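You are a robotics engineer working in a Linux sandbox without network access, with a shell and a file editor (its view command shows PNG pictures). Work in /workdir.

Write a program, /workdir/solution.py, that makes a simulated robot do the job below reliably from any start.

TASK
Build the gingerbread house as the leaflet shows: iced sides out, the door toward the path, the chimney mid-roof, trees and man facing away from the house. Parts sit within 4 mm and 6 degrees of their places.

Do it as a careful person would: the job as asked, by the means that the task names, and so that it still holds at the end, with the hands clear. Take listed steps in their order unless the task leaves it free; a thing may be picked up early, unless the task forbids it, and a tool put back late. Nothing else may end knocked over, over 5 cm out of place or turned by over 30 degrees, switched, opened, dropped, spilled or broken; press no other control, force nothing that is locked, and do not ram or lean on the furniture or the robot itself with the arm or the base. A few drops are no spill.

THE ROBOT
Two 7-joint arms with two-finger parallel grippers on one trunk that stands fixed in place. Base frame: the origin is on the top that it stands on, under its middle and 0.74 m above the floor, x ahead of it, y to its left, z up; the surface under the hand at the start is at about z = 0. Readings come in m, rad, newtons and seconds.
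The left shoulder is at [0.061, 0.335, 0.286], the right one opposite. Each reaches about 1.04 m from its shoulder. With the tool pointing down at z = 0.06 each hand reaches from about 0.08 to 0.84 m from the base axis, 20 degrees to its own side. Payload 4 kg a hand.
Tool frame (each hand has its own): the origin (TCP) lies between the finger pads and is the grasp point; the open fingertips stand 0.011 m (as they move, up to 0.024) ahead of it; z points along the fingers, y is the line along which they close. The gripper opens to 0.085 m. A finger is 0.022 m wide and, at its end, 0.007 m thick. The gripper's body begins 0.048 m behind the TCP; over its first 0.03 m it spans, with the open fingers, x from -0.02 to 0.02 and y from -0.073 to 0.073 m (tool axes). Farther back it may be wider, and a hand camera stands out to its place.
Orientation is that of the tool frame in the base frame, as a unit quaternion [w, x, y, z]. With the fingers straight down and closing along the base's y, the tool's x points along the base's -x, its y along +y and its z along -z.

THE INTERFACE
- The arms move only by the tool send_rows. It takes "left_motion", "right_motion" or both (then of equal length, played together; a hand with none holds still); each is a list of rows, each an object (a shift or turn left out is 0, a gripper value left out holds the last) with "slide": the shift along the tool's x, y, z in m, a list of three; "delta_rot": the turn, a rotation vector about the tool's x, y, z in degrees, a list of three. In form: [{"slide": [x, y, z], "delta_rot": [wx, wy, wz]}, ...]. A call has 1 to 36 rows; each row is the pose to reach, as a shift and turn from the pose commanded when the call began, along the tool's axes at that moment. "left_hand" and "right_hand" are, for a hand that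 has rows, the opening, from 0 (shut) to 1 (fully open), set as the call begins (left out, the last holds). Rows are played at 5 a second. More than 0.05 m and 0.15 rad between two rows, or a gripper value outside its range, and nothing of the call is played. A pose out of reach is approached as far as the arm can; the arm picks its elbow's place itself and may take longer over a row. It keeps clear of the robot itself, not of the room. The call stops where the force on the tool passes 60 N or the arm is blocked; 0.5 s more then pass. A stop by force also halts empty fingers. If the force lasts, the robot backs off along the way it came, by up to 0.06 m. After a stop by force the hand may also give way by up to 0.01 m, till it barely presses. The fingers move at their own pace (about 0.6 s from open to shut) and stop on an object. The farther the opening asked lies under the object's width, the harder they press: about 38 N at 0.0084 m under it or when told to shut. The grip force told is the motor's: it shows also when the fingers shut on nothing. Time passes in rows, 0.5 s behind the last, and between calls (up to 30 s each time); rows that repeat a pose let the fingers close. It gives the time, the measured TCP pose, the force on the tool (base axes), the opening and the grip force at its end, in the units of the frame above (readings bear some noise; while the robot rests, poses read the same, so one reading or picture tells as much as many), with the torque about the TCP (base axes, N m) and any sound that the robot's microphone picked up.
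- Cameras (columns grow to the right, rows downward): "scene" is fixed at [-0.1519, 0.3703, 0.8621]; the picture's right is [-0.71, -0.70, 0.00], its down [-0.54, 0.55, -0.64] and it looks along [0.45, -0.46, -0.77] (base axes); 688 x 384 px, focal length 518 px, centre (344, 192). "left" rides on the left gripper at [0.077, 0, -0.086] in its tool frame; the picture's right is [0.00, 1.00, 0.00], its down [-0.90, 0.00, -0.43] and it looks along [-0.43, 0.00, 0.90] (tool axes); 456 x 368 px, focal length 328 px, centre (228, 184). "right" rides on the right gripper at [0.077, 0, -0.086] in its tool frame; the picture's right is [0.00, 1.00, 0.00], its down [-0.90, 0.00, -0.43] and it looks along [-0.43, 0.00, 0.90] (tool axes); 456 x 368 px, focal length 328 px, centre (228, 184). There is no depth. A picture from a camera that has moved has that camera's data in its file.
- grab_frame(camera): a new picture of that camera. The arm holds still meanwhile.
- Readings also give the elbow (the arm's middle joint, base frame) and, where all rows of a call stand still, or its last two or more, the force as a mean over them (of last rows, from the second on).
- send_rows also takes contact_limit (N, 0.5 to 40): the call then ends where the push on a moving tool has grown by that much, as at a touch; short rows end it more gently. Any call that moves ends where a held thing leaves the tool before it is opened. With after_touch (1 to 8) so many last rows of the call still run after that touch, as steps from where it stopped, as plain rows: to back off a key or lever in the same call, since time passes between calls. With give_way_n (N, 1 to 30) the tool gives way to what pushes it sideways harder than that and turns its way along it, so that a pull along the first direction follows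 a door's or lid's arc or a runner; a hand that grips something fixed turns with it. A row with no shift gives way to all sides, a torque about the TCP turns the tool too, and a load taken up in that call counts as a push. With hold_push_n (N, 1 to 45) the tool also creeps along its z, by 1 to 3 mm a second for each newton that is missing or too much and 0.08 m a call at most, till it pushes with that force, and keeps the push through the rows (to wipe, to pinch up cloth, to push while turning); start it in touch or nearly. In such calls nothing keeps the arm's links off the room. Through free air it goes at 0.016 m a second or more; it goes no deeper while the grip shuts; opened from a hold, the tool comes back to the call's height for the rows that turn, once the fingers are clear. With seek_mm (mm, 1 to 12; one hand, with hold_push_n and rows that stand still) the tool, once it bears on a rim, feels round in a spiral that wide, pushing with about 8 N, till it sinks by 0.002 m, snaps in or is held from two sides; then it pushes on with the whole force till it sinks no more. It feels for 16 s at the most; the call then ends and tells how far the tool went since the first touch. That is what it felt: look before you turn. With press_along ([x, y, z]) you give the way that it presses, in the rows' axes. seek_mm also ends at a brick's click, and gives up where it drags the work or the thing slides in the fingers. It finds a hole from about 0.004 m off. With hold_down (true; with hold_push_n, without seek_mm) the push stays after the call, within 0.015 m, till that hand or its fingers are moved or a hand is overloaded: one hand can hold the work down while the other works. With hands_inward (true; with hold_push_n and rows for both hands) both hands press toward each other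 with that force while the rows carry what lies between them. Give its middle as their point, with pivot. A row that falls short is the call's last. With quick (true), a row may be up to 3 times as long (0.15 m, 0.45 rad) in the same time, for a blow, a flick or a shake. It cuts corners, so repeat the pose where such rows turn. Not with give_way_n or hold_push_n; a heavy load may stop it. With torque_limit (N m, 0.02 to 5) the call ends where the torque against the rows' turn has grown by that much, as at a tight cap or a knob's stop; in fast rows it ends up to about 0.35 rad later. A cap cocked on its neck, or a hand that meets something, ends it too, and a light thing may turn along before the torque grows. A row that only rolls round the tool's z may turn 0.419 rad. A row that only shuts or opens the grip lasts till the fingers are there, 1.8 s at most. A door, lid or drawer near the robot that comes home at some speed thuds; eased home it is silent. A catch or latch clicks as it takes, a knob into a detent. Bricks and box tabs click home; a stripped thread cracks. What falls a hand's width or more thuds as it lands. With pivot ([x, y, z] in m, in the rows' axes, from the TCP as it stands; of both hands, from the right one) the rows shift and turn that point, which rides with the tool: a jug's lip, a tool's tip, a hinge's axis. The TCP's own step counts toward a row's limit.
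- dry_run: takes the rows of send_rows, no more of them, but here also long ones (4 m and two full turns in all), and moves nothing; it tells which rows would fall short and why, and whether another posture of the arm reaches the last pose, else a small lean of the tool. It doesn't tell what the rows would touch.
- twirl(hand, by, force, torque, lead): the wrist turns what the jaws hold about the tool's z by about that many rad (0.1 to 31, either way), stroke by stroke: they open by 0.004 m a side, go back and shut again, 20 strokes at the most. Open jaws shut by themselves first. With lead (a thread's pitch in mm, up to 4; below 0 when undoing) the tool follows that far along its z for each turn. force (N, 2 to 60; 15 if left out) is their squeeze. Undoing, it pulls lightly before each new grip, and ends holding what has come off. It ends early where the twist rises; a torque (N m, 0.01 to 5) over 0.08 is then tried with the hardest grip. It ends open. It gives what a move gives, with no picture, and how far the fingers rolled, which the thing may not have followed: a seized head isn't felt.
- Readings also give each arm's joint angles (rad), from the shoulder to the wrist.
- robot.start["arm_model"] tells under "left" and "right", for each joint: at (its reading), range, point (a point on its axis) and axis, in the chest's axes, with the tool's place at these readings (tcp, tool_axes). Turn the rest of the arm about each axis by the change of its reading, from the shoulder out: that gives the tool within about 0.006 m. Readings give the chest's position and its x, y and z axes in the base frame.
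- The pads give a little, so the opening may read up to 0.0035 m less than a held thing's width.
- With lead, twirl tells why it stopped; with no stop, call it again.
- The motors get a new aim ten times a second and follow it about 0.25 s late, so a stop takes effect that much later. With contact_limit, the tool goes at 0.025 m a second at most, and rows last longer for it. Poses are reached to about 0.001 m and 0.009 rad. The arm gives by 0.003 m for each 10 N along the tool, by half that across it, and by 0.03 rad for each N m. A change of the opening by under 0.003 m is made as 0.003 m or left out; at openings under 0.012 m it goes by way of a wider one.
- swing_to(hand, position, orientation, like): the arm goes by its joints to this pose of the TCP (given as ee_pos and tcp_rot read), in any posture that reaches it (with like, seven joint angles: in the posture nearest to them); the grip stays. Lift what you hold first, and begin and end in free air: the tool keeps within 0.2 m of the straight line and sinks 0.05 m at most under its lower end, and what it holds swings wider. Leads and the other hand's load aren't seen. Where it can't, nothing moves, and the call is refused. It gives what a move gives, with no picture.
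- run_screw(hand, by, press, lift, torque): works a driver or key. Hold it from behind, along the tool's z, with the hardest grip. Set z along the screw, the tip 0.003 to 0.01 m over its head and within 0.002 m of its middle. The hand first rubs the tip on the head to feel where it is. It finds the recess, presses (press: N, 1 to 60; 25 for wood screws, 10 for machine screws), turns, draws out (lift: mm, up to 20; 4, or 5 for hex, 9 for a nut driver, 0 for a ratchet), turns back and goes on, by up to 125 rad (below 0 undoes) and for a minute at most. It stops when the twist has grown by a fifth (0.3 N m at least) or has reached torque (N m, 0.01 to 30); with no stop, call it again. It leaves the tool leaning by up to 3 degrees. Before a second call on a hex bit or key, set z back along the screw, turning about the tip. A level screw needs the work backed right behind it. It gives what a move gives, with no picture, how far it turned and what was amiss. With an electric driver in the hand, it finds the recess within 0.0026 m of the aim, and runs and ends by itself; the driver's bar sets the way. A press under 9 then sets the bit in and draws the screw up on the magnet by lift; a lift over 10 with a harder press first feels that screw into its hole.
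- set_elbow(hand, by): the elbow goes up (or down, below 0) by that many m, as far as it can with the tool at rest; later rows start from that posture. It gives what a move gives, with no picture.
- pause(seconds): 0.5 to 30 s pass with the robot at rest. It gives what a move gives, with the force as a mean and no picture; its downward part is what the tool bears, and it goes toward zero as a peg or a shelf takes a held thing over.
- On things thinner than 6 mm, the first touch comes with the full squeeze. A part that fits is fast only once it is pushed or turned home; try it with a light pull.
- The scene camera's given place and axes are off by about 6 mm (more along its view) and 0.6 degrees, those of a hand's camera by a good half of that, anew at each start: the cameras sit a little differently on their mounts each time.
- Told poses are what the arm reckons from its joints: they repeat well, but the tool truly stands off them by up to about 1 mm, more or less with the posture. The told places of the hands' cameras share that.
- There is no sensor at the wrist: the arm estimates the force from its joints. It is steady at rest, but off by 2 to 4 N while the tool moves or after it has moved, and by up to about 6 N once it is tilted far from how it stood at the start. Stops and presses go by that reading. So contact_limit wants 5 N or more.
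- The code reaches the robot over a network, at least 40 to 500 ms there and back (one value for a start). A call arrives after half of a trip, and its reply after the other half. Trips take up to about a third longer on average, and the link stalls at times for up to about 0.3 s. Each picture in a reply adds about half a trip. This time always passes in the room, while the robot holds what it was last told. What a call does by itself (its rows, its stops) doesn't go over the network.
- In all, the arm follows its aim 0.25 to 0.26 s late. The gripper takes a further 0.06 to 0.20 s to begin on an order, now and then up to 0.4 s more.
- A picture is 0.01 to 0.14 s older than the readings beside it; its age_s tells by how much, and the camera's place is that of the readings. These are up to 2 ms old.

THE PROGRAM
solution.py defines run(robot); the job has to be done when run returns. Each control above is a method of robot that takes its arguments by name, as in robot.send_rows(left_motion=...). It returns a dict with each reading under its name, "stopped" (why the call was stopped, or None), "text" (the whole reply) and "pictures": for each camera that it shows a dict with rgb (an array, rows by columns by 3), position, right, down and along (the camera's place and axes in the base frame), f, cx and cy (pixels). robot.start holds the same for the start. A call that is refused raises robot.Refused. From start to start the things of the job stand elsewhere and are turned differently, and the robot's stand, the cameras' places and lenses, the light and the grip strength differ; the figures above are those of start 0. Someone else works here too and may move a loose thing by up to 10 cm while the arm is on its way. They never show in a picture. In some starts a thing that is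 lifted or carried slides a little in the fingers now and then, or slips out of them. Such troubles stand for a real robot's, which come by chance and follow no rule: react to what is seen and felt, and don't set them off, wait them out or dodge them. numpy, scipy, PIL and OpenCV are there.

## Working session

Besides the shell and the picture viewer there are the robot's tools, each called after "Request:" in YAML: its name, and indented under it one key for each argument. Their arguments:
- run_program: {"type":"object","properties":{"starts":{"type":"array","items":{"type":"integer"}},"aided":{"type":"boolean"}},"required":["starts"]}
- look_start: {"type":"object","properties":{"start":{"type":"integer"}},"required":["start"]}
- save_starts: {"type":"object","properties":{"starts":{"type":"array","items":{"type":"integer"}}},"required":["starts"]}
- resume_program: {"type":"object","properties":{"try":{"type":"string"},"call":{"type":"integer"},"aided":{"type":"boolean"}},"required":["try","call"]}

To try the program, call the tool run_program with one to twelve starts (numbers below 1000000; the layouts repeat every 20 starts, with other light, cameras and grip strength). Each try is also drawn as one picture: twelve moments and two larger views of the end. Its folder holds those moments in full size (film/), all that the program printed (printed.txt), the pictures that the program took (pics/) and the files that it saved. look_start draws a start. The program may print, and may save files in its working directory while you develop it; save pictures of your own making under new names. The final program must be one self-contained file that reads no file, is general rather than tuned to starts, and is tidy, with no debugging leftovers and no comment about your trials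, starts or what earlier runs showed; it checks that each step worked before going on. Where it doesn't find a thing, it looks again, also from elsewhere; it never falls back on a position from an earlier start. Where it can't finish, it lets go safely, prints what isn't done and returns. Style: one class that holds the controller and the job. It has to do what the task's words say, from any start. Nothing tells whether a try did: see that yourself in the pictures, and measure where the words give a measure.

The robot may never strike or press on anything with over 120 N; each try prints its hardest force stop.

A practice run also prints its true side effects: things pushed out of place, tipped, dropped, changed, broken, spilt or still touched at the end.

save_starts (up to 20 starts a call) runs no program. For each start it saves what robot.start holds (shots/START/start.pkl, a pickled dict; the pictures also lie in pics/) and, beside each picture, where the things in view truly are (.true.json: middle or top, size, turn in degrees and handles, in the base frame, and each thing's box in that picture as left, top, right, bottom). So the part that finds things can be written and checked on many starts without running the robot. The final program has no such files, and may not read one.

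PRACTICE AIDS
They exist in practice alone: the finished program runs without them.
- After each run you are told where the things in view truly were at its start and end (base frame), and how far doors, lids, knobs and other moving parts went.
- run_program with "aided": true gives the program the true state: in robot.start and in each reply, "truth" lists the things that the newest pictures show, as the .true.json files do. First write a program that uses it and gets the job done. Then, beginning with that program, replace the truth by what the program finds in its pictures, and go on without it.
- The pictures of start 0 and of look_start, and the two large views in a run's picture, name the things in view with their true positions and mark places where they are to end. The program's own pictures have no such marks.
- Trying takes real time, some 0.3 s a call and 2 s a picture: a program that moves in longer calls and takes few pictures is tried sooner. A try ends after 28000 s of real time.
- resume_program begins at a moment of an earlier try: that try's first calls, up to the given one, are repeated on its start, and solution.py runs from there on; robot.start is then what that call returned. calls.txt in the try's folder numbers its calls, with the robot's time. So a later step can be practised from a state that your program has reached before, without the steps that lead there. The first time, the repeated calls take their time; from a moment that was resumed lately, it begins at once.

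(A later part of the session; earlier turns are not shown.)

```bash
cd /workdir; cat src/a_geometry.py src/d_vision.py
```

```text
"""Builds the gingerbread house of the leaflet with two arms and their hand cameras.

The parts are found by fitting their shapes to pictures, taken with a light grip, measured
again in the hand and set into their slots under a force limit. Lengths are in mm, angles in
degrees, and a pose is a 4 x 4 matrix. A part's frame has its origin in the middle of its
lower edge, x along that edge, z up and the iced side toward -y. The cake board's frame lies
in the middle of its top, with the path toward -y.
"""
from contextlib import suppress
from functools import lru_cache, partial
from itertools import permutations, product, takewhile
from types import SimpleNamespace

import cv2
import numpy as np
from numpy.linalg import inv, norm
from scipy.ndimage import gaussian_filter, maximum_filter, uniform_filter
from scipy.spatial import KDTree
from scipy.spatial.transform import Rotation

# ---------------------------------------------------------------- poses


def frame(rotation=None, origin=(0, 0, 0)):
    pose = np.eye(4)
    if rotation is not None:
        pose[:3, :3] = rotation
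    pose[:3, 3] = origin
    return pose


def shift(x=0.0, y=0.0, z=0.0):
    return frame(None, (x, y, z))


def turn(x=0.0, y=0.0, z=0.0):
    """The pose turned by the rotation vector (x, y, z)."""
    return frame(Rotation.from_rotvec((x, y, z), degrees=True).as_matrix())


def nudge(step):
    """The pose of six numbers: a shift and a rotation vector."""
    return shift(*step[:3]) @ turn(*step[3:])


def offset(pose, other):
    """The six numbers that lead from pose to other, in the axes of pose."""
    change = inv(pose) @ other
    return np.r_[change[:3, 3], Rotation.from_matrix(change[:3, :3]).as_rotvec(degrees=True)]


def moved(pose, points):
    return np.asarray(points, float) @ pose[:3, :3].T + pose[:3, 3]


def between(pose, other, length, angle=6.0):
    """Poses along the straight way to other, at most length and angle apart."""
    step = offset(pose, other)
    count = int(max(norm(step[:3]) / length, norm(step[3:]) / angle)) + 1
    return [pose @ nudge(step * (i + 1) / count) for i in range(count)]


def paced(path, length, angle):
    """Poses along the path after its first, at most length and angle apart."""
    steps = np.array([offset(pose, other) for pose, other in zip(path, path[1:])])
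    sizes = np.maximum(norm(steps[:, :3], axis=1) / length, norm(steps[:, 3:], axis=1) / angle) + 1e-6
    marks = np.r_[0, sizes.cumsum()]
    places = np.interp(np.linspace(0, marks[-1], int(marks[-1]) + 2)[1:-1], marks, np.arange(len(path)))
    return [path[int(place)] @ nudge(steps[int(place)] * (place % 1)) for place in places] + [path[-1]]


def heading(pose):
    return np.degrees(np.arctan2(pose[1, 0], pose[0, 0]))


def levelled(pose, height):
    return shift(*pose[:2, 3], height) @ turn(z=heading(pose))


def unit(vector):
    return vector / norm(vector)


def altered(record, **changes):
    return SimpleNamespace(**{**vars(record), **changes})


DOWN = turn(y=180)
SIDES = [turn(), turn(x=180), turn(x=90), turn(x=-90), turn(y=90), turn(y=-90)]

# ---------------------------------------------------------------- fitting shapes to pictures

# For each colour: log(red / green) and log(green / blue) against white, and their spread.
TINTS = np.array([(.44, .44, .12), (0, 0, .08), (.95, .07, .22), (-.5, .5, .25), (.2, .9, .2),
                  (.3, -.05, .11), (.19, .3, .08), (-.14, -.05, .06)], np.float32)


def white_of(rgb):
    pixels = rgb.reshape(-1, 3)
    darkest = pixels.min(axis=1)
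    return np.median(pixels[darkest >= np.percentile(darkest, 90)], axis=0)


def colour_shares(balanced):
    """How much each pixel looks like each colour: one plane for each."""
    red, green, blue = np.log(cv2.GaussianBlur(balanced, (0, 0), 0.7) + 0.04).transpose(2, 0, 1)
    u, v, spread = TINTS.T[..., None, None]
    shares = (1 + ((red - green - u) ** 2 + (green - blue - v) ** 2) / spread ** 2) ** -3
    shares /= shares.sum(axis=0)
    dark = ((-1.0 - red) / 0.3).clip(0, 1) * shares[WHITE]
    shares[WHITE] -= dark
    return np.concatenate([shares, [dark, 0 * dark]])


def lookup(plane, pixels, *first):
    """What the plane holds at these pixels, or at its border for those outside."""
    columns = np.rint(pixels[..., 0]).astype(int).clip(0, plane.shape[-1] - 1)
    rows = np.rint(pixels[..., 1]).astype(int).clip(0, plane.shape[-2] - 1)
    return plane[(*first, rows, columns)]


def in_picture(view, pixels, margin=0):
    return (np.abs(pixels - view.centre) < view.centre - margin).all(axis=-1)


def match_edges(view, backdrop, shape, pose, reach):
    """Looks up to reach pixels to both sides of the shape's visible edges for the picture's edges."""
    drawing = draw(copied(backdrop), view, shape, pose)
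    seen = inv(view.pose) @ pose
    points = moved(seen, shape.edge_points)
    pixels = project(view, points)
    facing = np.einsum("nkj,nj->nk", shape.edge_normals @ seen[:3, :3].T, points) < 0
    bend = (shape.edge_normals[:, 0] * shape.edge_normals[:, 1]).sum(axis=1)
    crease = facing.all(axis=1) & (bend < 0.7)
    outline = (facing[:, 0] != facing[:, 1]) | (facing.all(axis=1) & (bend > 0.9999))
    way = project(view, points + shape.edge_ways @ seen[:3, :3].T) - pixels
    across = way[:, ::-1] * (1, -1) / (norm(way, axis=1, keepdims=True) + 1e-9)
    gap = across * np.where(crease, 2.5, 1.5)[:, None]
    before, after = lookup(drawing.value, pixels - gap), lookup(drawing.value, pixels + gap)
    farthest = lookup(cv2.erode(drawing.near, np.ones((3, 3))), pixels)
    hand = lookup(cv2.dilate(np.uint8(drawing.value == BLACK), np.ones((5, 5))), pixels)
    use = ((outline | (crease & (before == after))) & (farthest * (points[:, 2] - 1.5) < 1) & (hand == 0)
           & (points[:, 2] > 20) & in_picture(view, pixels, 4))
    if not use.any():
        return None
    pixels, across, before, after = pixels[use], across[use], before[use, None], after[use, None]
    steps = np.arange(-reach - 2, reach + 3)
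    line = (pixels[:, None] + across[:, None] * steps[:, None]).astype(np.float32)
    rgb = cv2.remap(view.rgb, line, None, cv2.INTER_LINEAR, borderMode=cv2.BORDER_REPLICATE)
    contrast = norm(rgb[:, 2:] - rgb[:, :-2], axis=2)
    own = lookup(view.shares, line, before)
    lead = own - lookup(view.shares, line, after)
    change = ((lead[:, :-4] + lead[:, 1:-3] - lead[:, 3:-1] - lead[:, 4:]) / 2).clip(0, 1)
    shading = 0.3 * np.minimum(own[:, :-4], own[:, 4:]) * (np.abs(steps[2:-2]) < 4)
    best = (np.maximum(change, shading) * contrast[:, 1:-1] / (1 + (steps[2:-2] / reach) ** 2)).argmax(axis=1)
    rows = np.arange(len(best))
    low, peak, high = (contrast[rows, best + i] for i in range(3))
    fraction = ((high - low) / (2 * np.maximum(2 * peak - low - high, 1e-4))).clip(-1, 1)
    good = np.where(change[rows, best] > 0.4, 1, 0.4 * (shading[rows, best] > 0.12)) * (peak > 0.04)
    return SimpleNamespace(points=shape.edge_points[use], across=across, alike=(before == after)[:, 0], good=good,
                           found=pixels + across * (best - reach + fraction)[:, None],
                           weight=np.minimum(norm(way[use], axis=1) * shape.edge_lengths[use], 4) / 4)


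def edge_misses(view, match, pose):
    """By how many pixels the edges miss, and how that changes with the pose, the camera's pose and the thickness."""
    seen = inv(view.pose) @ pose
    points = moved(seen, match.points)
    misses = ((match.found - project(view, points)) * match.across).sum(axis=1)
    slope = np.c_[match.across, -(match.across * points[:, :2]).sum(axis=1) / points[:, 2]] * view.focal / points[:, 2:]
    own = slope @ seen[:3, :3]
    return misses, np.c_[own, np.radians(np.cross(match.points, own)), -slope, -np.radians(np.cross(points, slope)),
                         own[:, 1] * match.points[:, 1]]


def fit(views, backdrops, shape, pose, spread, reaches=(8, 5, 3, 2), mount=(0,) * 6, mount_spread=(1e-4,) * 6,
        squeeze=(0.0, 1e-4)):
    """Moves the shape till its edges lie on the pictures' edges.

    spread is how far the six numbers of the pose may be off. mount is a guess at the six numbers by which the
    camera is off on its mount. squeeze is the shape's change of size along its y, and its spread. In the result,
    support is the share of the outline that the pictures bear out, and length how much of it they show.
    """
    start, squash, cameras = pose, squeeze[0], [view.pose for view in views]
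    views = [altered(view, pose=view.pose @ nudge(mount)) for view in views]
    stiffness = np.r_[spread, mount_spread, squeeze[1]] ** -2.0
    support = length = 0.0
    for reach in reaches:
        pairs = [(view, match_edges(view, backdrop, shape, pose * (1, 1 + squash, 1, 1), reach))
                 for view, backdrop in zip(views, backdrops)]
        pairs = [pair for pair in pairs if pair[1]]
        if not pairs:
            break
        good, alike, weight = (np.concatenate([vars(match)[name] for _, match in pairs])
                               for name in ("good", "alike", "weight"))
        for tolerance in (reach, reach / 2, reach / 3):
            misses, slopes = map(np.concatenate, zip(*(edge_misses(view, match, pose * (1, 1 + squash, 1, 1))
                                                       for view, match in pairs)))
            trusted = slopes.T * good * weight / (1 + (misses / tolerance) ** 2) ** 2 / max(tolerance, 1.5) ** 2
            strayed = np.r_[offset(start, pose), mount, squash - squeeze[0]]
            step = np.linalg.solve(trusted @ slopes + np.diag(stiffness), trusted @ misses - stiffness * strayed)
            pose, mount, squash = pose @ nudge(step[:6]), mount + step[6:12], squash + step[12]
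            for view, camera in zip(views, cameras):
                view.pose = camera @ nudge(mount)
        length = weight[~alike].sum()
        borne = good * weight * (np.abs(misses) < 1.5)
        support = borne[~alike].sum() / (length + 1)
        support += 0.5 * (borne[alike].sum() - 0.2 * weight[alike].sum()) / (weight.sum() + 1)
    return SimpleNamespace(pose=pose, mount=nudge(mount), squash=squash, support=support, length=length)


# ---------------------------------------------------------------- finding things anywhere

# What a spot of a thing's colour (row) scores on a pixel of each colour (column).
SCORES = np.array([[1, -1, -.3, -.3, -.3, -1, -.2, -1, -.1], [-.3, .5, -.3, -.3, 0, -.5, .3, -1, 0],
                   [-1.5, -1, 3, -1, -1, 0, -1, -1, 0], [-1, -1, -1, 1.5, -.5, -1, -.3, -.7, 0],
                   [-1.5, -.5, -1, -1, 3, -1, 1, -1, 0], [-1, -1, 0, -1, -1, 5, -1, -1, 0],
                   [0, -1, -1, -1, 0, -1, 1, -1, 0], [0, -1, 0, 0, 0, -1, -.5, 1, 0]], np.float32)
LYING = [turn(x=90), turn(x=-90)]
RESTING = {"roof": [turn(x=-90), turn(x=-90), turn(x=68), turn(x=110)], "cake": [turn()], "board": [turn()],
           "chimney": [turn()] + SIDES}
BOARDS = ("cake", "board")


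def score_planes(view, backdrop=None):
    """For each colour of a thing, what it scores where.

    A part's colours give nothing where the backdrop explains them, and little beyond the table, where there is wood.
    """
    planes = np.tensordot(SCORES, view.shares[:UNKNOWN], 1)
    if backdrop:
        baked = [BROWN, RED, GREEN, YELLOW]
        explained = cv2.dilate(np.uint8(np.isin(backdrop.value, baked)), np.ones((3, 3)))
        planes[baked] = np.minimum(planes[baked], np.where(explained, 0, np.where(backdrop.value == UNKNOWN, 0.3, 3)))
    return planes


def agreement(views, backdrops, planes, shape, poses, count=2000):
    """For each pose: how many mm^2 of the shape the pictures' colours speak for, and how many they show."""
    spots, areas = [], []
    for colour in np.unique(shape.skin_colours):
        those = np.flatnonzero(shape.skin_colours == colour)
        wanted = min(int(count * (0.1 + len(those) / len(shape.skin))), len(those))
        some = those[np.int_((np.arange(wanted) + np.arange(wanted) * 0.618 % 1) * len(those) / wanted)]
        spots.append(some)
        areas.append(shape.skin_areas[some] * len(those) / len(some))
    spots, areas = np.concatenate(spots), np.concatenate(areas)
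    skin, normals, colours = shape.skin[spots], shape.skin_normals[spots], shape.skin_colours[spots]
    gain, shown = np.zeros(len(poses)), np.zeros(len(poses))
    for view, backdrop, plane in zip(views, backdrops, planes):
        seen = inv(view.pose) @ poses
        points = skin @ seen[:, :3, :3].transpose(0, 2, 1) + seen[:, None, :3, 3]
        eye = -np.einsum("nij,ni->nj", seen[:, :3, :3], seen[:, :3, 3])
        facing = ((eye @ normals.T - (skin * normals).sum(axis=1)) / norm(eye - shape.middle, axis=1)[:, None]).clip(0)
        pixels = project(view, points)
        clear = in_picture(view, pixels) & (lookup(backdrop.near, pixels) * (points[..., 2] - 3) < 1)
        weight = areas * facing * clear * (points[..., 2] > 20)
        gain += (weight * lookup(plane, pixels, colours)).sum(axis=1)
        shown += weight.sum(axis=1)
    return gain, shown


def likely_spots(views, backdrops, planes, grid, colour):
    """The points of the grid that have that colour, unexplained, in the pictures that show them."""
    votes = np.zeros(len(grid))
    for view, backdrop, plane in zip(views, backdrops, planes):
        points = moved(inv(view.pose), grid)
        pixels = project(view, points)
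        shown = in_picture(view, pixels) & (lookup(backdrop.near, pixels) * points[:, 2] < 1) & (points[:, 2] > 20)
        fresh = lookup(cv2.blur(np.float32(plane[colour] > 0.4), (7, 7)), pixels) > 0.25
        empty = lookup(cv2.dilate(plane[colour], np.ones((7, 7))), pixels) < -0.5
        votes += shown * (fresh - 2.0 * empty)
    return grid[votes >= min(2, len(views))]


def seek(views, backdrops, planes, kind, colour, spots, ground, rng):
    """Rough poses of that kind of thing with that colour at the spots, the best first.

    Many random poses are rated and the best of them bettered step by step. ground gives the height under points.
    """
    if not len(spots):
        return []
    shape, count, level = shape_of(kind), 4000, kind in BOARDS
    feet = shape.corners[np.unique((shape.corners @ rng.normal(size=(3, 200))).argmax(axis=0))]

    def rated(rotations, middles, resting, samples):
        poses = np.tile(np.eye(4), (len(middles), 1, 1))
        poses[:, :3, :3], poses[:, :3, 3] = rotations, middles - rotations @ shape.middle
        under = feet @ rotations.transpose(0, 2, 1) + poses[:, None, :3, 3]
        sunk = (ground(under) - under[..., 2]).max(axis=1)
        poses[:, 2, 3] += np.where(resting, sunk, np.maximum(sunk - 2, 0))
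        return poses, agreement(views, backdrops, planes, shape, poses, samples)[0]

    usual = np.array(RESTING.get(kind, [turn(), turn()] + LYING))[:, :3, :3]
    rotations = (Rotation.from_rotvec(np.outer(rng.uniform(0, 2 * np.pi, count), (0, 0, 1))).as_matrix()
                 @ usual[rng.integers(len(usual), size=count)])
    resting = level | (rng.random(count) < 0.7)
    rotations = np.where(resting[:, None, None], rotations, Rotation.from_quat(rng.normal(size=(count, 4))).as_matrix())
    arms = shape.middle - rng.choice(shape.skin[shape.skin_colours == colour], count)
    poses, gains = rated(rotations, rng.choice(spots, count) + np.einsum("nij,nj->ni", rotations, arms), resting, 130)
    swing = 70 / max(norm(feet - shape.middle, axis=1).max(), 45)
    for size, kept, samples in np.geomspace((14, 150, 130), (1.2, 12, 450), 14):
        kept, brood = int(kept), 800 // int(kept)
        parents = np.repeat(poses[np.argsort(-gains)[:kept]], brood, axis=0)
        steps = rng.normal(size=(len(parents), 6)) * size * rng.uniform(0.3, 1, (len(parents), 1))
        steps[level | (rng.random(len(steps)) < 0.5), 2:5] = steps[::brood] = 0
        turned = Rotation.from_rotvec(swing * steps[:, 3:], degrees=True).as_matrix() @ parents[:, :3, :3]
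        middles = parents[:, :3, :3] @ shape.middle + parents[:, :3, 3] + steps[:, :3]
        children, marks = rated(turned, middles, level, samples)
        best = marks.reshape(kept, brood).argmax(axis=1) + np.arange(kept) * brood
        poses, gains = children[best], marks[best]
    distinct = []
    for pose in poses[np.argsort(-gains)]:
        if all(norm(offset(pose, other)) > 12 for other in distinct):
            distinct.append(pose)
    return distinct[:4]


def look_alikes(kind, pose):
    """The pose and those in which the thing fills much the same room."""
    middle = shape_of(kind).middle * (0, 0, 1)
    turns = [turn(), turn(z=180)]
    if kind in ("wall", "roof", "man"):
        turns += [turn(x=180), turn(y=180)]
    if kind == "chimney":
        turns = [side @ spin for side, spin in product(SIDES, (turn(), turn(z=90)))]
    if kind == "cake":
        turns += [turn(z=90), turn(z=-90)]
    return [pose @ shift(*middle) @ change @ shift(*-middle) for change in turns]


def rated_fit(views, backdrops, planes, kind, guess, spread, reaches=(8, 5, 3, 2)):
    """A fit, with the share of its colours that the pictures bear out and its merit among rival fits."""
    found = fit(views, backdrops, shape_of(kind), guess, spread, reaches)
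    gain, shown = (x[0] for x in agreement(views, backdrops, planes, shape_of(kind), found.pose[None]))
    found.kind, found.share, found.merit = kind, gain / (shown + 1), gain * found.support ** 2 if gain > 0 else gain
    found.sure = found.support > 0.55 and found.share > (0.1 if found.support > 0.8 else 0.2) and found.length > 12
    return found


def best_fit(views, backdrops, planes, kind, guesses):
    """Fits the thing from each guess and then as its look-alikes, and keeps what the pictures bear out best."""
    spread = (10, 10, 1, 0.1, 0.1, 5) if kind in BOARDS else (6, 6, 6, 8, 8, 8)
    for reaches in ((12, 8, 5, 3), (5, 3, 2)):
        best = max((rated_fit(views, backdrops, planes, kind, guess, spread, reaches) for guess in guesses),
                   key=lambda found: found.merit)
        guesses = look_alikes(kind, best.pose)
    return best


# ---------------------------------------------------------------- measuring a part in the hand

PADS = shift(z=12)
FAR_SLIP = (8, 8, 12)


def slipped(slips):
    """For rows of x, z and tilt: how a plate has moved between the pads, in the tool frame."""
    poses = np.tile(np.eye(4), (len(slips), 1, 1))
    poses[:, :3, :3] = Rotation.from_rotvec(slips[:, 2:] * (0, 1, 0), degrees=True).as_matrix()
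    poses[:, [0, 2], 3] = slips[:, :2]
    return PADS @ poses @ inv(PADS)


def read_rim(view, backdrop):
    """A plate in the fingers is seen edge on. For each row of the picture along that line: how much it
    looks like gingerbread, how much like a corner, and how wide the rim is where that shows clearly."""
    ends = project(view, moved(inv(view.pose) @ view.tool, [(0, 0, -10), (40, 0, 60)]))
    rows = np.arange(len(view.rgb))
    line = np.c_[np.polyval(np.polyfit(ends[:, 1], ends[:, 0], 1), rows), rows]
    brown = np.where(view.rgb[..., 0] < 0.17, 0, score_planes(view, backdrop)[BROWN])
    sideways = np.arange(-80, 81)[:, None] * (0.25, 0)
    band = cv2.remap(view.rgb, np.float32(line[:, None] + sideways), None, cv2.INTER_CUBIC)
    warming = gaussian_filter(band @ (1, 1, -2), (1.5, 3), order=(0, 1))
    left, right = warming[:, :70], -warming[:, 90:]
    grey = np.sqrt(band[:, 60:101].mean(axis=(1, 2)).clip(0) + 0.02)
    sharp = np.abs(gaussian_filter(grey, 1, order=1)) - np.abs(gaussian_filter(grey, 4, order=1))
    peaks = np.flatnonzero((sharp[1:-1] > sharp[2:]) & (sharp[1:-1] >= sharp[:-2])) + 1
    low, peak, high = sharp[peaks - 1], sharp[peaks], sharp[peaks + 1]
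    places = peaks + (high - low) / (2 * (2 * peak - low - high))
    strengths = 3.5 * np.tanh((peak / (1.5 * np.median(np.abs(sharp)) + 1e-6) - 1.5) / 3.5)
    return SimpleNamespace(brown=lookup(cv2.blur(brown, (5, 1)), line),
                           corner=(strengths - (rows[:-1, None] + 0.5 - places) ** 2 / 4).max(axis=1, initial=-0.7),
                           width=(right.argmax(axis=1) + 90 - left.argmax(axis=1)) / 4,
                           clear=np.minimum(left.max(axis=1), right.max(axis=1)) > 0.004)


def draw_rim(view, kind, holds):
    """For each pose of a plate in the tool frame and each row: its rim's pixels per mm, and where it has a corner."""
    outline = shape_of(kind).faces[0][0] * (1, 0, 1)
    sides = np.roll(outline, -1, axis=0) - outline
    sides /= norm(sides, axis=1, keepdims=True)
    seen = inv(view.pose) @ view.tool @ holds
    points = outline @ seen[:, :3, :3].transpose(0, 2, 1) + seen[:, None, :3, 3]
    ends, scales = np.float32(project(view, points)[..., 1:]), np.float32(view.focal / points[..., 2:])
    rows = np.arange(len(view.rgb), dtype=np.float32)
    scale, side = np.zeros((len(holds), len(rows)), np.float32), np.full((len(holds), len(rows)), -1)
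    for i in range(len(outline)):
        share = (rows - ends[:, i - 1]) / (ends[:, i] - ends[:, i - 1] + 1e-6)
        this = (scales[:, i - 1] + share * (scales[:, i] - scales[:, i - 1])) * (np.abs(share - 0.5) <= 0.5)
        side[this > scale] = i - 1
        scale = np.maximum(scale, this)
    corner = ((sides @ sides.T)[side[:, 1:], side[:, :-1]] < 0.92) | (np.abs(np.diff(scale)) > 0.03 * scale[:, 1:])
    corner[:, 1:] &= ~corner[:, :-1]
    return scale, corner


def rim_scores(view, rim, kind, holds, thickness):
    scale, corner = draw_rim(view, kind, holds)
    as_wide = np.exp(-0.5 * (rim.width - thickness * scale) ** 2) - 0.2
    return corner @ rim.corner + ((scale > 0) * (0.15 * rim.brown + 0.12 * as_wide * rim.clear)).sum(axis=1)


def note_rim(view, backdrop, kind, hold):
    """How a plate that has just been gripped appears: slips are later measured against this."""
    rim, scale = read_rim(view, backdrop), draw_rim(view, kind, hold[None])[0][0]
    seen = rim.clear & (scale > 0)
    thickness = np.median(np.r_[rim.width[seen] / scale[seen], 5.8]).clip(5.2, 6.5)
    slips = np.mgrid[-3:3:19j, -2:2:9j, -2:2:9j].reshape(3, -1).T
    holds = slipped(slips) @ hold
    scores = rim_scores(view, rim, kind, holds, thickness) - ((slips / (1.5, 1.5, 1)) ** 2).sum(axis=1) / 2
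    return SimpleNamespace(hold=holds[scores.argmax()], thickness=thickness, slip=np.zeros(3))


def find_slip(view, backdrop, kind, noted, pressed):
    """How far the plate has slipped since it was noted.

    Most likely it sits as it did. Else it has slid, rather downward than sideways; it tilts only when
    it slides far or is pressed on something.
    """
    down_x, _, down_z = -view.tool[2, :3]
    plumb = np.array([(down_z, -down_x, 0), (down_x, down_z, 0), (0, 0, 1)])
    slips = np.r_[noted.slip * (0, 0, 1) + np.mgrid[-8:8:33j, -8:8:17j, -1:1:3j].reshape(3, -1).T,
                  np.mgrid[-2:2:9j, 9:31:12j, -16:16:17j].reshape(3, -1).T @ plumb]
    if pressed:
        slips = np.r_[slips, noted.slip + np.mgrid[-2:2:9j, -12:1:14j, -9:9:19j].reshape(3, -1).T]
    rests = np.array([noted.slip, (0, 0, 0)])
    x, z, tilt = np.moveaxis(slips - rests[:, None], 2, 0)
    sideways, downward = x * down_z - z * down_x, x * down_x + z * down_z
    slid = 4 + np.hypot(x, z) / 15 + np.minimum(3 * sideways ** 2 + 9 * (downward < 0), 4.5)
    slid += np.minimum(5 * tilt ** 2, np.where(norm(slips[:, :2], axis=1) > FAR_SLIP[1], 4 + np.abs(tilt) / 5, np.inf))
    pushed = np.where(pressed & (z <= 0), 3 + np.abs(x) + np.abs(z) / 5 + np.abs(tilt) / 3, np.inf)
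    costs = np.r_[3 * x ** 2 + 2 * z ** 2 + 5 * tilt ** 2, slid, pushed[:1]]
    scores = rim_scores(view, read_rim(view, backdrop), kind, slipped(slips) @ noted.hold, noted.thickness)
    case, best = np.unravel_index((scores - costs).argmax(), costs.shape)
    return rests[case] if case < 2 else slips[best]


def likely_holds(view, backdrop, kind, grasp):
    """The likeliest poses in the tool frame of a part that may have slid or turned far between the pads."""
    slips = (product((-6, 0, 6), (0, 6), range(-24, 25, 8), range(-48, 49, 6)) if grasp.hold == "knob" else
             product(range(-12, 13, 4), range(-4, 37 if grasp.hold == "face" else 17, 4),
                     [0] if grasp.hold == "body" else range(-40, 41, 5), [0]))
    holds = np.array([shift(x, 0, z) @ PADS @ turn(y=tilt) @ turn(z=roll) @ inv(grasp.pose @ PADS)
                      for x, z, tilt, roll in slips])
    gains = agreement([view], [backdrop], [score_planes(view, backdrop)], shape_of(kind), view.tool @ holds, 600)[0]
    return holds[np.argsort(-gains)[:7]]


def fit_held(view, backdrop, kind, holds, spread, squeeze):
    """The best fit from these poses in the tool frame. spread counts at the pads, which squash the part."""
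    fits = []
    for hold in holds:
        at_pads = make_shape(placed(inv(PADS) @ hold, shape_of(kind).faces))
        fits.append(fit([view], [backdrop], at_pads, view.tool @ PADS, spread, squeeze=squeeze))
        fits[-1].pose = fits[-1].pose @ inv(PADS) @ hold
    return max(fits, key=lambda found: found.support)
```

```bash
cd /workdir; sed -n 1,450p src/f_job.py
```

```text
# ---------------------------------------------------------------- the job

RIDGE = shift(0, 30, 100)
SLOPE = turn(x=-50) @ shift(0, -3, -73.2)
# The leaflet's steps: the part, its pose on the cake board, how far it slides down into place and
# on how many of the first steps it rests.
STEPS = [("wall", SLOTS["wall"][0], 9, 0), ("wall", SLOTS["wall"][1], 9, 0),
         ("door gable", shift(y=-10), 63, 2), ("window gable", shift(y=70) @ turn(z=180), 63, 2),
         ("roof", RIDGE @ turn(z=90) @ SLOPE, 17, 4), ("roof", RIDGE @ turn(z=-90) @ SLOPE, 17, 4),
         ("chimney", shift(0, 30, 95.5), 12, 6),
         ("tree", SLOTS["tree"][0], 9, 0), ("tree", SLOTS["tree"][1], 9, 0), ("man", SLOTS["man"][0], 9, 0)]
FAMILIES = [("door gable", "window gable"), ("wall",), ("roof",), ("tree", "man"), ("chimney",)]
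BOARD_TOP, CAKE_TOP = 12.0, 22.0
HOVER = 70.0
HAND_OVER = 6.0
AKIN = (25, 25, 30, 10, 10, 10)
WIGGLES = [(0, 0), (0, 0), (1.3, 0), (-1.3, 0), (0, 1.2), (0, -1.2)]
TRIES, SETBACKS = 7, 16


class Setback(Exception):
    """A step did not go as planned."""


class HouseBuilder:
    def __init__(self, robot):
        self.robot = robot
        self.rng = np.random.default_rng(0)
        self.hands = [SimpleNamespace(name=name, arm=arm_of(robot.start, name), bias=np.zeros(3), mount=np.eye(4),
                                      tint=None, load=None, parked=False,
                                      park=shift(270, 500 * side, 300) @ turn(z=130 * side) @ DOWN)
                      for name, side in (("left", 1), ("right", -1))]
        self.steps = [SimpleNamespace(kind=kind, entry=entry, rests_on=rests_on, part=None, tries=0,
                                      poses=[pose, pose @ turn(z=180)] if kind == "chimney" else [pose])
                      for kind, pose, entry, rests_on in STEPS]
        self.parts = [SimpleNamespace(kind=step.kind, pose=None, last=None) for step in self.steps]
        self.cake = self.board = None
        self.doubts = []
        self.read(robot.start)

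    # ------------------------------------------------------------ moving the hands

    def read(self, reply):
        for hand in self.hands:
            rotation = Rotation.from_quat(np.roll(reply[f"{hand.name}_tcp_rot"], -1)).as_matrix()
            hand.pose = frame(rotation, 1000 * np.array(reply[f"{hand.name}_ee_pos"]) + hand.bias)
            hand.joints = np.array(reply[f"{hand.name}_joint angles"])
            hand.opening = 1000 * reply[f"{hand.name}_gripper_width"]
            hand.squeeze = reply[f"{hand.name}_gripper_force"]
            if hand.load:
                hand.load.part.pose = hand.pose @ hand.load.pose

    def other(self, hand):
        return self.hands[hand is self.hands[0]]

    def rows(self, hand, poses):
        steps = [offset(hand.pose, pose) for pose in poses]
        rows = [{"slide": (step[:3] / 1000).tolist(), "delta_rot": step[3:].tolist()} for step in steps]
        return {f"{hand.name}_motion": rows}

    def play(self, hand, poses, **options):
        """Sends the tool through the poses. Tells whether it got to the last one without a touch."""
        hand.parked = False
        for first in range(0, len(poses), 20):
            some = poses[first:first + 20]
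            reply = self.robot.send_rows(**self.rows(hand, some + some[-1:]), **options)
            self.read(reply)
            stop = reply["stopped"] or ""
            if hand.load and "left the tool" in stop:
                raise self.dropped(hand)
            if stop and "contact_limit" in options:
                return False
            if stop or norm(offset(hand.pose, some[-1])) > 6:
                raise Setback(f"the {hand.name} hand did not get where it was sent")
        return True

    def in_reach(self, hand, poses):
        """Whether the robot itself expects to get through these poses."""
        some = poses[::-(len(poses) // 36 + 1)][::-1]
        return "fall short" not in self.robot.dry_run(**self.rows(hand, some))["text"]

    def move(self, hand, pose, length=15.0, **options):
        return self.play(hand, between(hand.pose, pose, length), **options)

    def set_fingers(self, hand, opening):
        self.read(self.robot.send_rows(**self.rows(hand, [hand.pose] * 3), **{f"{hand.name}_hand": opening / 85}))

    def route(self, hand, target):
        """Poses that lead to the target the way that the joints like, over whatever stands between."""
        strain, joints = posture(hand.arm, target)
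        if np.isinf(strain):
            raise Setback(f"the {hand.name} hand cannot reach where it should go")
        shares, now = np.linspace(0, 1, 25), unmirrored(hand.joints)
        path = forward(hand.arm, now + np.outer(shares, joints - now))[0]
        first, last = offset(path[0], hand.pose), offset(path[-1], target)
        path = np.array([pose @ nudge(first + share * (last - first)) for pose, share in zip(path, shares)])
        path[:, 2, 3] = np.linspace(hand.pose[2, 3], target[2, 3], len(path))
        lifts = self.lifts(self.bulk(hand), path)
        needed = maximum_filter(np.where(lifts > 0, path[:, 2, 3] + lifts, 0), 9)
        path[:, 2, 3] = uniform_filter(np.maximum(path[:, 2, 3], needed), 5, mode="nearest")
        length, angle = (25, 5) if hand.load else (38, 6.5)
        return paced([hand.pose, *path, target], length, angle)

    def raise_elbow(self, hand):
        """Brings the elbow back up where turning the tool has swung it out."""
        strain, joints = posture(hand.arm, hand.pose)
        wanted, now = forward(hand.arm, np.array([joints, hand.joints]))[1][:, 3, 2]
        if np.isfinite(strain) and wanted > now + 25:
            with suppress(self.robot.Refused):
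                self.read(self.robot.set_elbow(hand=hand.name, by=float(wanted - now) / 1000))

    def swing_to_park(self, hand):
        """Goes there by the joints, which puts the arm into its easiest posture."""
        orientation = np.roll(Rotation.from_matrix(hand.park[:3, :3]).as_quat(), 1)
        joints = posture(hand.arm, hand.park)[1]
        with suppress(self.robot.Refused):
            self.read(self.robot.swing_to(hand=hand.name, position=(hand.park[:3, 3] / 1000).tolist(),
                                          orientation=orientation.tolist(), like=joints.tolist()))

    def travel(self, hand, target):
        """Takes the hand there in stages. An empty hand that gets stuck on the way rises and swings to its park."""
        poses, empty = self.route(hand, target), not hand.load
        try:
            for first in range(0, len(poses), 20):
                self.play(hand, poses[first:first + 20])
                self.raise_elbow(hand)
        except Setback:
            self.raise_elbow(hand)
            if empty:
                self.move(hand, shift(z=max(260 - hand.pose[2, 3], 0)) @ hand.pose)
                self.swing_to_park(hand)
            raise

    def park(self, hand):
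        if not hand.parked:
            self.travel(hand, hand.park)
            if abs(hand.joints[2]) > 0.3:
                self.swing_to_park(hand)
            hand.parked = True

    # ------------------------------------------------------------ the room for the hands

    def ground(self, points, inset=0.0):
        """The height of the table or board under the points, if each board were that much smaller all round."""
        heights = np.zeros(points.shape[:-1])
        for pose, half in ((self.board, (149, 329)), (self.cake, (99.5, 99.5))):
            if pose is not None:
                heights[(np.abs(moved(inv(pose), points)[..., :2]) + inset < half).all(axis=-1)] = pose[2, 3]
        return heights

    def floor(self, points):
        """The ground, with a slope behind the parts board that keeps the hands off the leaflet."""
        if self.board is None:
            return self.ground(points)
        return np.maximum(self.ground(points), ((moved(inv(self.board), points)[..., 0] - 158) / 0.45).clip(0, 270))

    def things(self, without=()):
        """Kind and pose of the boards and of the parts whose places are known."""
        parts = [(part.kind, part.pose) for part in self.parts if all(part is not skipped for skipped in without)]
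        boards = [("table", self.board), ("board", self.board), ("cake", self.cake)]
        return [(kind, pose) for kind, pose in boards + parts if pose is not None]

    def obstacles(self, without=()):
        clouds = [moved(pose, shape_of(kind).cloud) for kind, pose in self.things(without)]
        cloud = np.concatenate([np.zeros((0, 3)), *clouds])
        return cloud[cloud[:, 2] > self.ground(cloud) + 2]

    def sunk(self, points, inset=0.0):
        """How far the deepest of the points lies under the ground."""
        return (self.ground(points, inset) - points[:, 2]).max()

    def squared(self, kind, pose):
        """The nearest pose in which such a part rests squarely on the ground."""
        shape, up = shape_of(kind), pose[2, :3]
        tilt = Rotation.align_vectors(up, up * (np.abs(up) == np.abs(up).max()))[0]
        pose = pose @ shift(*shape.middle) @ frame(tilt.as_matrix()) @ shift(*-shape.middle)
        return shift(z=self.sunk(moved(pose, shape.corners))) @ pose

    def bulk(self, hand):
        """Points all over the hand and its load, in the tool frame."""
        points = hand_shape(round(hand.opening)).cloud
        return np.r_[points, moved(hand.load.pose, shape_of(hand.load.part.kind).cloud[::3])] if hand.load else points

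    def lifts(self, points, poses, margin=30, without=()):
        """How much higher each pose has to be for these points to keep that margin from everything."""
        corner, cell = np.array([-200, -800]), 5
        grid = np.mgrid[corner[0]:1000:cell, corner[1]:800:cell, 0:1].squeeze(3).transpose(1, 2, 0).astype(float)
        heights = self.floor(grid).clip(115 if margin and any(part.pose is None for part in self.parts) else 0)

        def cells(cloud):
            index = ((cloud[..., :2] - corner) / cell).round().astype(int).clip(0, np.array(heights.shape) - 1)
            return index[..., 0], index[..., 1]

        cloud = self.obstacles([*without, *(hand.load.part for hand in self.hands if hand.load)])
        np.maximum.at(heights, cells(cloud), cloud[:, 2])
        heights = cv2.dilate(heights, cv2.getStructuringElement(cv2.MORPH_ELLIPSE, (margin // 3 + 1,) * 2))
        clouds = np.array([moved(pose, points) for pose in poses])
        return (heights[cells(clouds)] + margin - clouds[..., 2]).max(axis=1)

    # ------------------------------------------------------------ looking

    def look(self, hand):
        picture = self.robot.grab_frame(camera=hand.name)["pictures"][hand.name]
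        told = frame(true_rotation([picture[axis] for axis in ("right", "down", "along")]),
                     1000 * np.array(picture["position"]))
        tool = told @ inv(CAMERA)
        hand.bias, hand.pose = hand.bias + tool[:3, 3] - hand.pose[:3, 3], tool
        white = white_of(picture["rgb"])
        rgb = (picture["rgb"] / (white if hand.tint is None else hand.tint * white.mean())).astype(np.float32)
        return SimpleNamespace(pose=told @ hand.mount, tool=tool, rgb=rgb, shares=colour_shares(rgb),
                               focal=picture["f"], centre=np.array([picture["cx"], picture["cy"]]) - 0.5,
                               tint=white / white.mean(),
                               hands=[(hand_shape(round(each.opening)), each.pose) for each in self.hands])

    def look_at(self, hand, point, distance, yaw, tilt=0.0):
        """A picture of the point from that far, or farther where things stand in the way; None if out of reach."""
        poses = [shift(*point) @ turn(z=yaw) @ turn(y=tilt) @ DOWN @ frame(CAMERA[:3, :3]) @ shift(z=-distance - more)
                 @ inv(CAMERA) for more in range(0, 120, 20)]
        for pose, lift in zip(poses, self.lifts(self.bulk(hand), poses)):
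            if lift <= 0 and np.isfinite(posture(hand.arm, pose)[0]):
                self.travel(hand, pose)
                return self.look(hand)
        return None

    def looks(self, hand, aims):
        """Pictures with the open hand; the aims' yaws count toward the hand's own side."""
        self.park(self.other(hand))
        if hand.opening < 80:
            self.set_fingers(hand, 85)
        views = [self.look_at(hand, point, distance, yaw * hand.arm.side, tilt) for point, distance, yaw, tilt in aims]
        return [view for view in views if view]

    def ring(self, hand):
        """Pictures of the cake board from three sides."""
        return self.looks(hand, [(self.cake[:3, 3] + (0, aside * hand.arm.side, 0), distance, yaw, 10)
                                 for aside, distance, yaw in ((-20, 300, 90), (50, 250, 180), (50, 250, 0))])

    def backdrops(self, views, things):
        """For each picture, a drawing of the hands and of these things."""
        drawings = []
        for view in views:
            drawings.append(blank(view.rgb.shape[:2]))
            for shape, pose in view.hands + [(shape_of(kind), pose) for kind, pose in things]:
                draw(drawings[-1], view, shape, pose)
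        return drawings

    def evidence(self, views, things):
        backdrops = self.backdrops(views, things)
        return views, backdrops, [score_planes(view, backdrop) for view, backdrop in zip(views, backdrops)]

    # ------------------------------------------------------------ knowing where things are

    def find_board(self, views, kind, colour, top, things):
        """The fit of the cake board or parts board, wherever it lies."""
        evidence = self.evidence(views, things)
        grid = np.mgrid[40:600:5, -450:450:5, 0:1].reshape(3, -1).T + (0, 0, top + 2)
        spots = likely_spots(*evidence, grid, colour)
        bottom = top + shape_of(kind).corners[:, 2].min()
        guesses = seek(*evidence, kind, colour, spots, lambda points: np.full(points.shape[:-1], bottom), self.rng)
        found = best_fit(*evidence, kind, guesses) if guesses else None
        return levelled(found.pose, top) if found and found.support > 0.38 else None

    def find_cake(self, hand):
        for y, yaw in ((0, 90), (180, 90), (-180, 90), (0, 10), (0, 170)):
            views = self.looks(hand, [((320, y * hand.arm.side, 20), 380, yaw, 0)])
            pose = self.find_board(views, "cake", PINK, CAKE_TOP, []) if views else None
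            if pose is not None:
                return self.put_cake(pose)
        raise Setback("the cake board is not to be seen")

    def put_cake(self, pose):
        """Notes where the cake board lies, and with it all that stands on it."""
        for step in self.steps:
            if step.part:
                step.part.pose = pose @ inv(self.cake) @ step.part.pose
        self.cake = pose

    def calibrate(self, hand, views):
        """Finds how the camera truly sits on its mount, from pictures of the cake board. Tells whether it could."""
        backdrops, fits = self.backdrops(views, [(step.kind, step.part.pose) for step in self.steps if step.part]), []
        mount_spread = np.array((4, 4, 4, 0.5, 0.5, 0.5)) * (1 if hand.tint is None else 0.05)
        for x, y, carried in product((0, -6, 6), (0, -6, 6), (1, 0)):
            guess = shift(*views[0].pose[:2, :2] @ (x, y) * carried) @ self.cake
            fits.append(fit(views, backdrops, shape_of("cake"), guess, (8, 8, 0.3, 0.05, 0.05, 3), (12, 8, 5, 3, 2),
                            (x, y, 0, 0, 0, 0), mount_spread))
            if fits[-1].support > 0.76:
                break
        found = max(fits, key=lambda found: found.support)
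        if found.support < (0.55 if hand.tint is None else 0.45):
            return False
        self.put_cake(levelled(found.pose, CAKE_TOP))
        if hand.tint is None:
            hand.mount, hand.tint = found.mount, np.median([view.tint for view in views], axis=0)
            for view in views:
                view.pose = view.pose @ found.mount
        return True

    def circle_cake(self, hand):
        """Pictures from around the cake board, which is looked for if it isn't where it was."""
        for attempt in range(3):
            if attempt or self.cake is None:
                self.find_cake(hand)
            views = self.ring(hand)
            if views and self.calibrate(hand, views):
                return views
        raise Setback("the cake board is not to be made out")

    def track_cake(self, views, step):
        """Measures the cake board anew, together with the parts that the step rests on."""
        under = self.steps[:step.rests_on]
        shape = make_shape(shape_of("cake").faces
                           + [face for each in under for face in placed(each.poses[0], shape_of(each.kind).faces)])
        things = [thing for thing in self.things([each.part for each in under]) if thing[0] != "cake"]
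        backdrops = self.backdrops(views, things)
        found = max((fit(views, backdrops, shape, self.cake, (3, 3, 0.5, 0.1, 0.1, 2), reaches)
                     for reaches in ((4, 3, 2), (10, 6, 4, 2))), key=lambda found: found.support)
        if found.support < 0.55:
            raise Setback("the cake board or the house is not as it was")
        self.put_cake(levelled(found.pose, CAKE_TOP))

    def refit(self, part, views, spread):
        planes = [score_planes(view) for view in views]
        return rated_fit(views, self.backdrops(views, self.things([part])), planes, part.kind, part.pose, spread)

    def miss(self, step, pose):
        """How far a part at that pose is from the step's place; up to 1 counts as there."""
        middle = shift(*shape_of(step.kind).middle)
        errors = [offset(self.cake @ goal @ middle, pose @ middle) for goal in step.poses]
        return min(max(norm(error[:3]) / 3.3, norm(error[3:]) / 5) for error in errors)

    def tick_off(self):
        for step in self.steps:
            step.part = next((part for part in self.parts if part.kind == step.kind and part.pose is not None
                              and self.miss(step, part.pose) <= 1), None)

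    def covered(self, step):
        """Whether a part stands in its place on top of this step's."""
        return any(later.part and any(step is each for each in self.steps[:later.rests_on]) for later in self.steps)

    def confirm_parts(self, views):
        """Measures the known parts anew, from the top of the house down, and forgets those that are gone."""
        standing = [step.part for step in self.steps[::-1] if step.part]
        for part in standing + [part for part in self.parts if all(part is not each for each in standing)]:
            if part.pose is None or any(step.part is part and self.covered(step) for step in self.steps):
                continue
            found = self.refit(part, views, (4, 4, 4, 4, 4, 4))
            if found.length > 12:
                part.last, part.pose = part.pose, found.pose if found.sure else None
                self.tick_off()

    def unexplained(self, evidence):
        """Points in the room at which the pictures show gingerbread that no known part explains."""
        grid = np.mgrid[20:600:5, -450:450:5, 3:165:6].reshape(3, -1).T.astype(float)
        return likely_spots(*evidence, grid[grid[:, 2] > self.floor(grid)], BROWN)

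    def usual_places(self, part):
        """Where the part was last seen, the racks, and in or beside its places on the cake board."""
        racks = [self.board @ shift(x, y) @ turn(z=yaw) for x, y, _, _ in RACKS for yaw in (-90, 90)]
        goals = [self.cake @ shift(y=y) @ step.poses[0] for step, y in product(self.steps, range(-48, 49, 8))
                 if step.kind == part.kind and not step.part]
        return np.array(racks + goals + ([] if part.last is None else [part.last]))

    def search_parts(self, views):
        """Looks for the missing parts in their usual places, then in whatever gingerbread is left unexplained."""
        in_vain = {family: [] for family in FAMILIES}
        for attempt, family, part in product(range(4), FAMILIES, self.parts):
            if part.pose is not None or part.kind not in family:
                continue
            evidence = self.evidence(views, self.things())
            if attempt:
                spots = self.unexplained(evidence)
                for middle in in_vain[family]:
                    spots = spots[norm(spots - middle, axis=1) > 25]
                guesses = seek(*evidence, part.kind, BROWN, spots, partial(self.ground, inset=5), self.rng)
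            else:
                guesses = self.usual_places(part)
                gains = agreement(*evidence, shape_of(part.kind), guesses)[0]
                guesses = [guesses[i] for i in np.argsort(-gains)[:2] if gains[i] > 0]
            if not guesses:
                continue
            missing = {each.kind: each for each in self.parts if each.pose is None and each.kind in family}
            best = max((best_fit(*evidence, kind, guesses) for kind in missing),
                       key=lambda found: (found.sure, found.merit))
            if best.sure and best.length > 50 and self.sunk(moved(best.pose, shape_of(best.kind).corners), 5) < 6:
                missing[best.kind].kind, part.kind, part.pose = part.kind, best.kind, best.pose
            elif attempt > 1:
                in_vain[family].append(moved(guesses[0], shape_of(part.kind).middle))

    def tell_apart(self, views, parts):
        """With all the others drawn in, settles which way round each part is, and which of its family."""
        for family in FAMILIES:
            members = [part for part in parts if part.kind in family and part.pose is not None]
            fits = []
            for part in members:
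                evidence = self.evidence(views, self.things([part]))
                fits.append({kind: best_fit(*evidence, kind, [part.pose]) for kind in family})
            best = max(permutations(part.kind for part in members),
                       key=lambda kinds: sum(found[kind].merit for found, kind in zip(fits, kinds)))
            for part, found, kind in zip(members, fits, best):
                part.kind, part.pose = kind, found[kind].pose if found[kind].sure else None

    def take_stock(self, views):
        self.confirm_parts(views)
        missing = [part for part in self.parts if part.pose is None]
        self.search_parts(views)
        self.tell_apart(views, missing)
        self.tick_off()
        for part in self.parts:
            if part.pose is not None and abs(part.pose[2, 2]) < 0.1:
                resting, middle = self.squared(part.kind, part.pose), shift(*shape_of(part.kind).middle)
                if norm(offset(part.pose @ middle, resting @ middle)) < 5:
                    part.pose = resting
        return all(part.pose is not None for part in self.parts)

    def survey(self):
        """Finds the boards and all parts; while one is missing, from more places."""
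        views = []
        hands = sorted(self.hands, key=lambda hand: hand.parked)
        for hand in hands:
            y = hand.arm.side
            views += self.circle_cake(hand)
            views += self.looks(hand, [((320, 220 * y, 20), 380, 25, 0), ((320, 200 * y, 20), 380, 90, 0),
                                       ((370, 270 * y, 20), 380, 150, 0)])
        for _ in range(3):
            if self.board is None:
                self.board = self.find_board(views, "board", SLATE, BOARD_TOP, self.things())
        if self.board is None:
            raise Setback("the parts board is not to be seen")
        if self.board[0, 0] < 0:
            self.board = self.board @ turn(z=180)
        for hand in hands[::-1]:
            if self.take_stock(views):
                return
            y = hand.arm.side
            views += self.looks(hand, [((200, 300 * y, 10), 300, 100, 0), ((160, 60 * y, 10), 300, 170, 0),
                                       ((470, 60 * y, 10), 320, 10, 0), ((470, 330 * y, 10), 320, 30, 0),
                                       (self.cake[:3, 3], 280, 270, 0)])
        self.take_stock(views)

    # ------------------------------------------------------------ choosing hand and grasp

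    def effort(self, hand, grasp, tool, cloud, least_gap=1.5):
        """What it costs to have the tool there with that grasp: infinite without room or reach."""
        corners = moved(tool, hand_shape(round(grasp.width)).corners)
        if tool[2, 2] > -0.4 or (corners[:, 2] - self.floor(corners)).min() < 0.5:
            return np.inf
        gap = min(*(hand_gap(shift(z=up) @ tool, grasp.width, cloud) for up in (0, 7, 14, 21)),
                  *(hand_gap(tool @ shift(z=-back), grasp.opening, cloud) for back in (0, 25, HOVER)))
        if gap < least_gap:
            return np.inf
```

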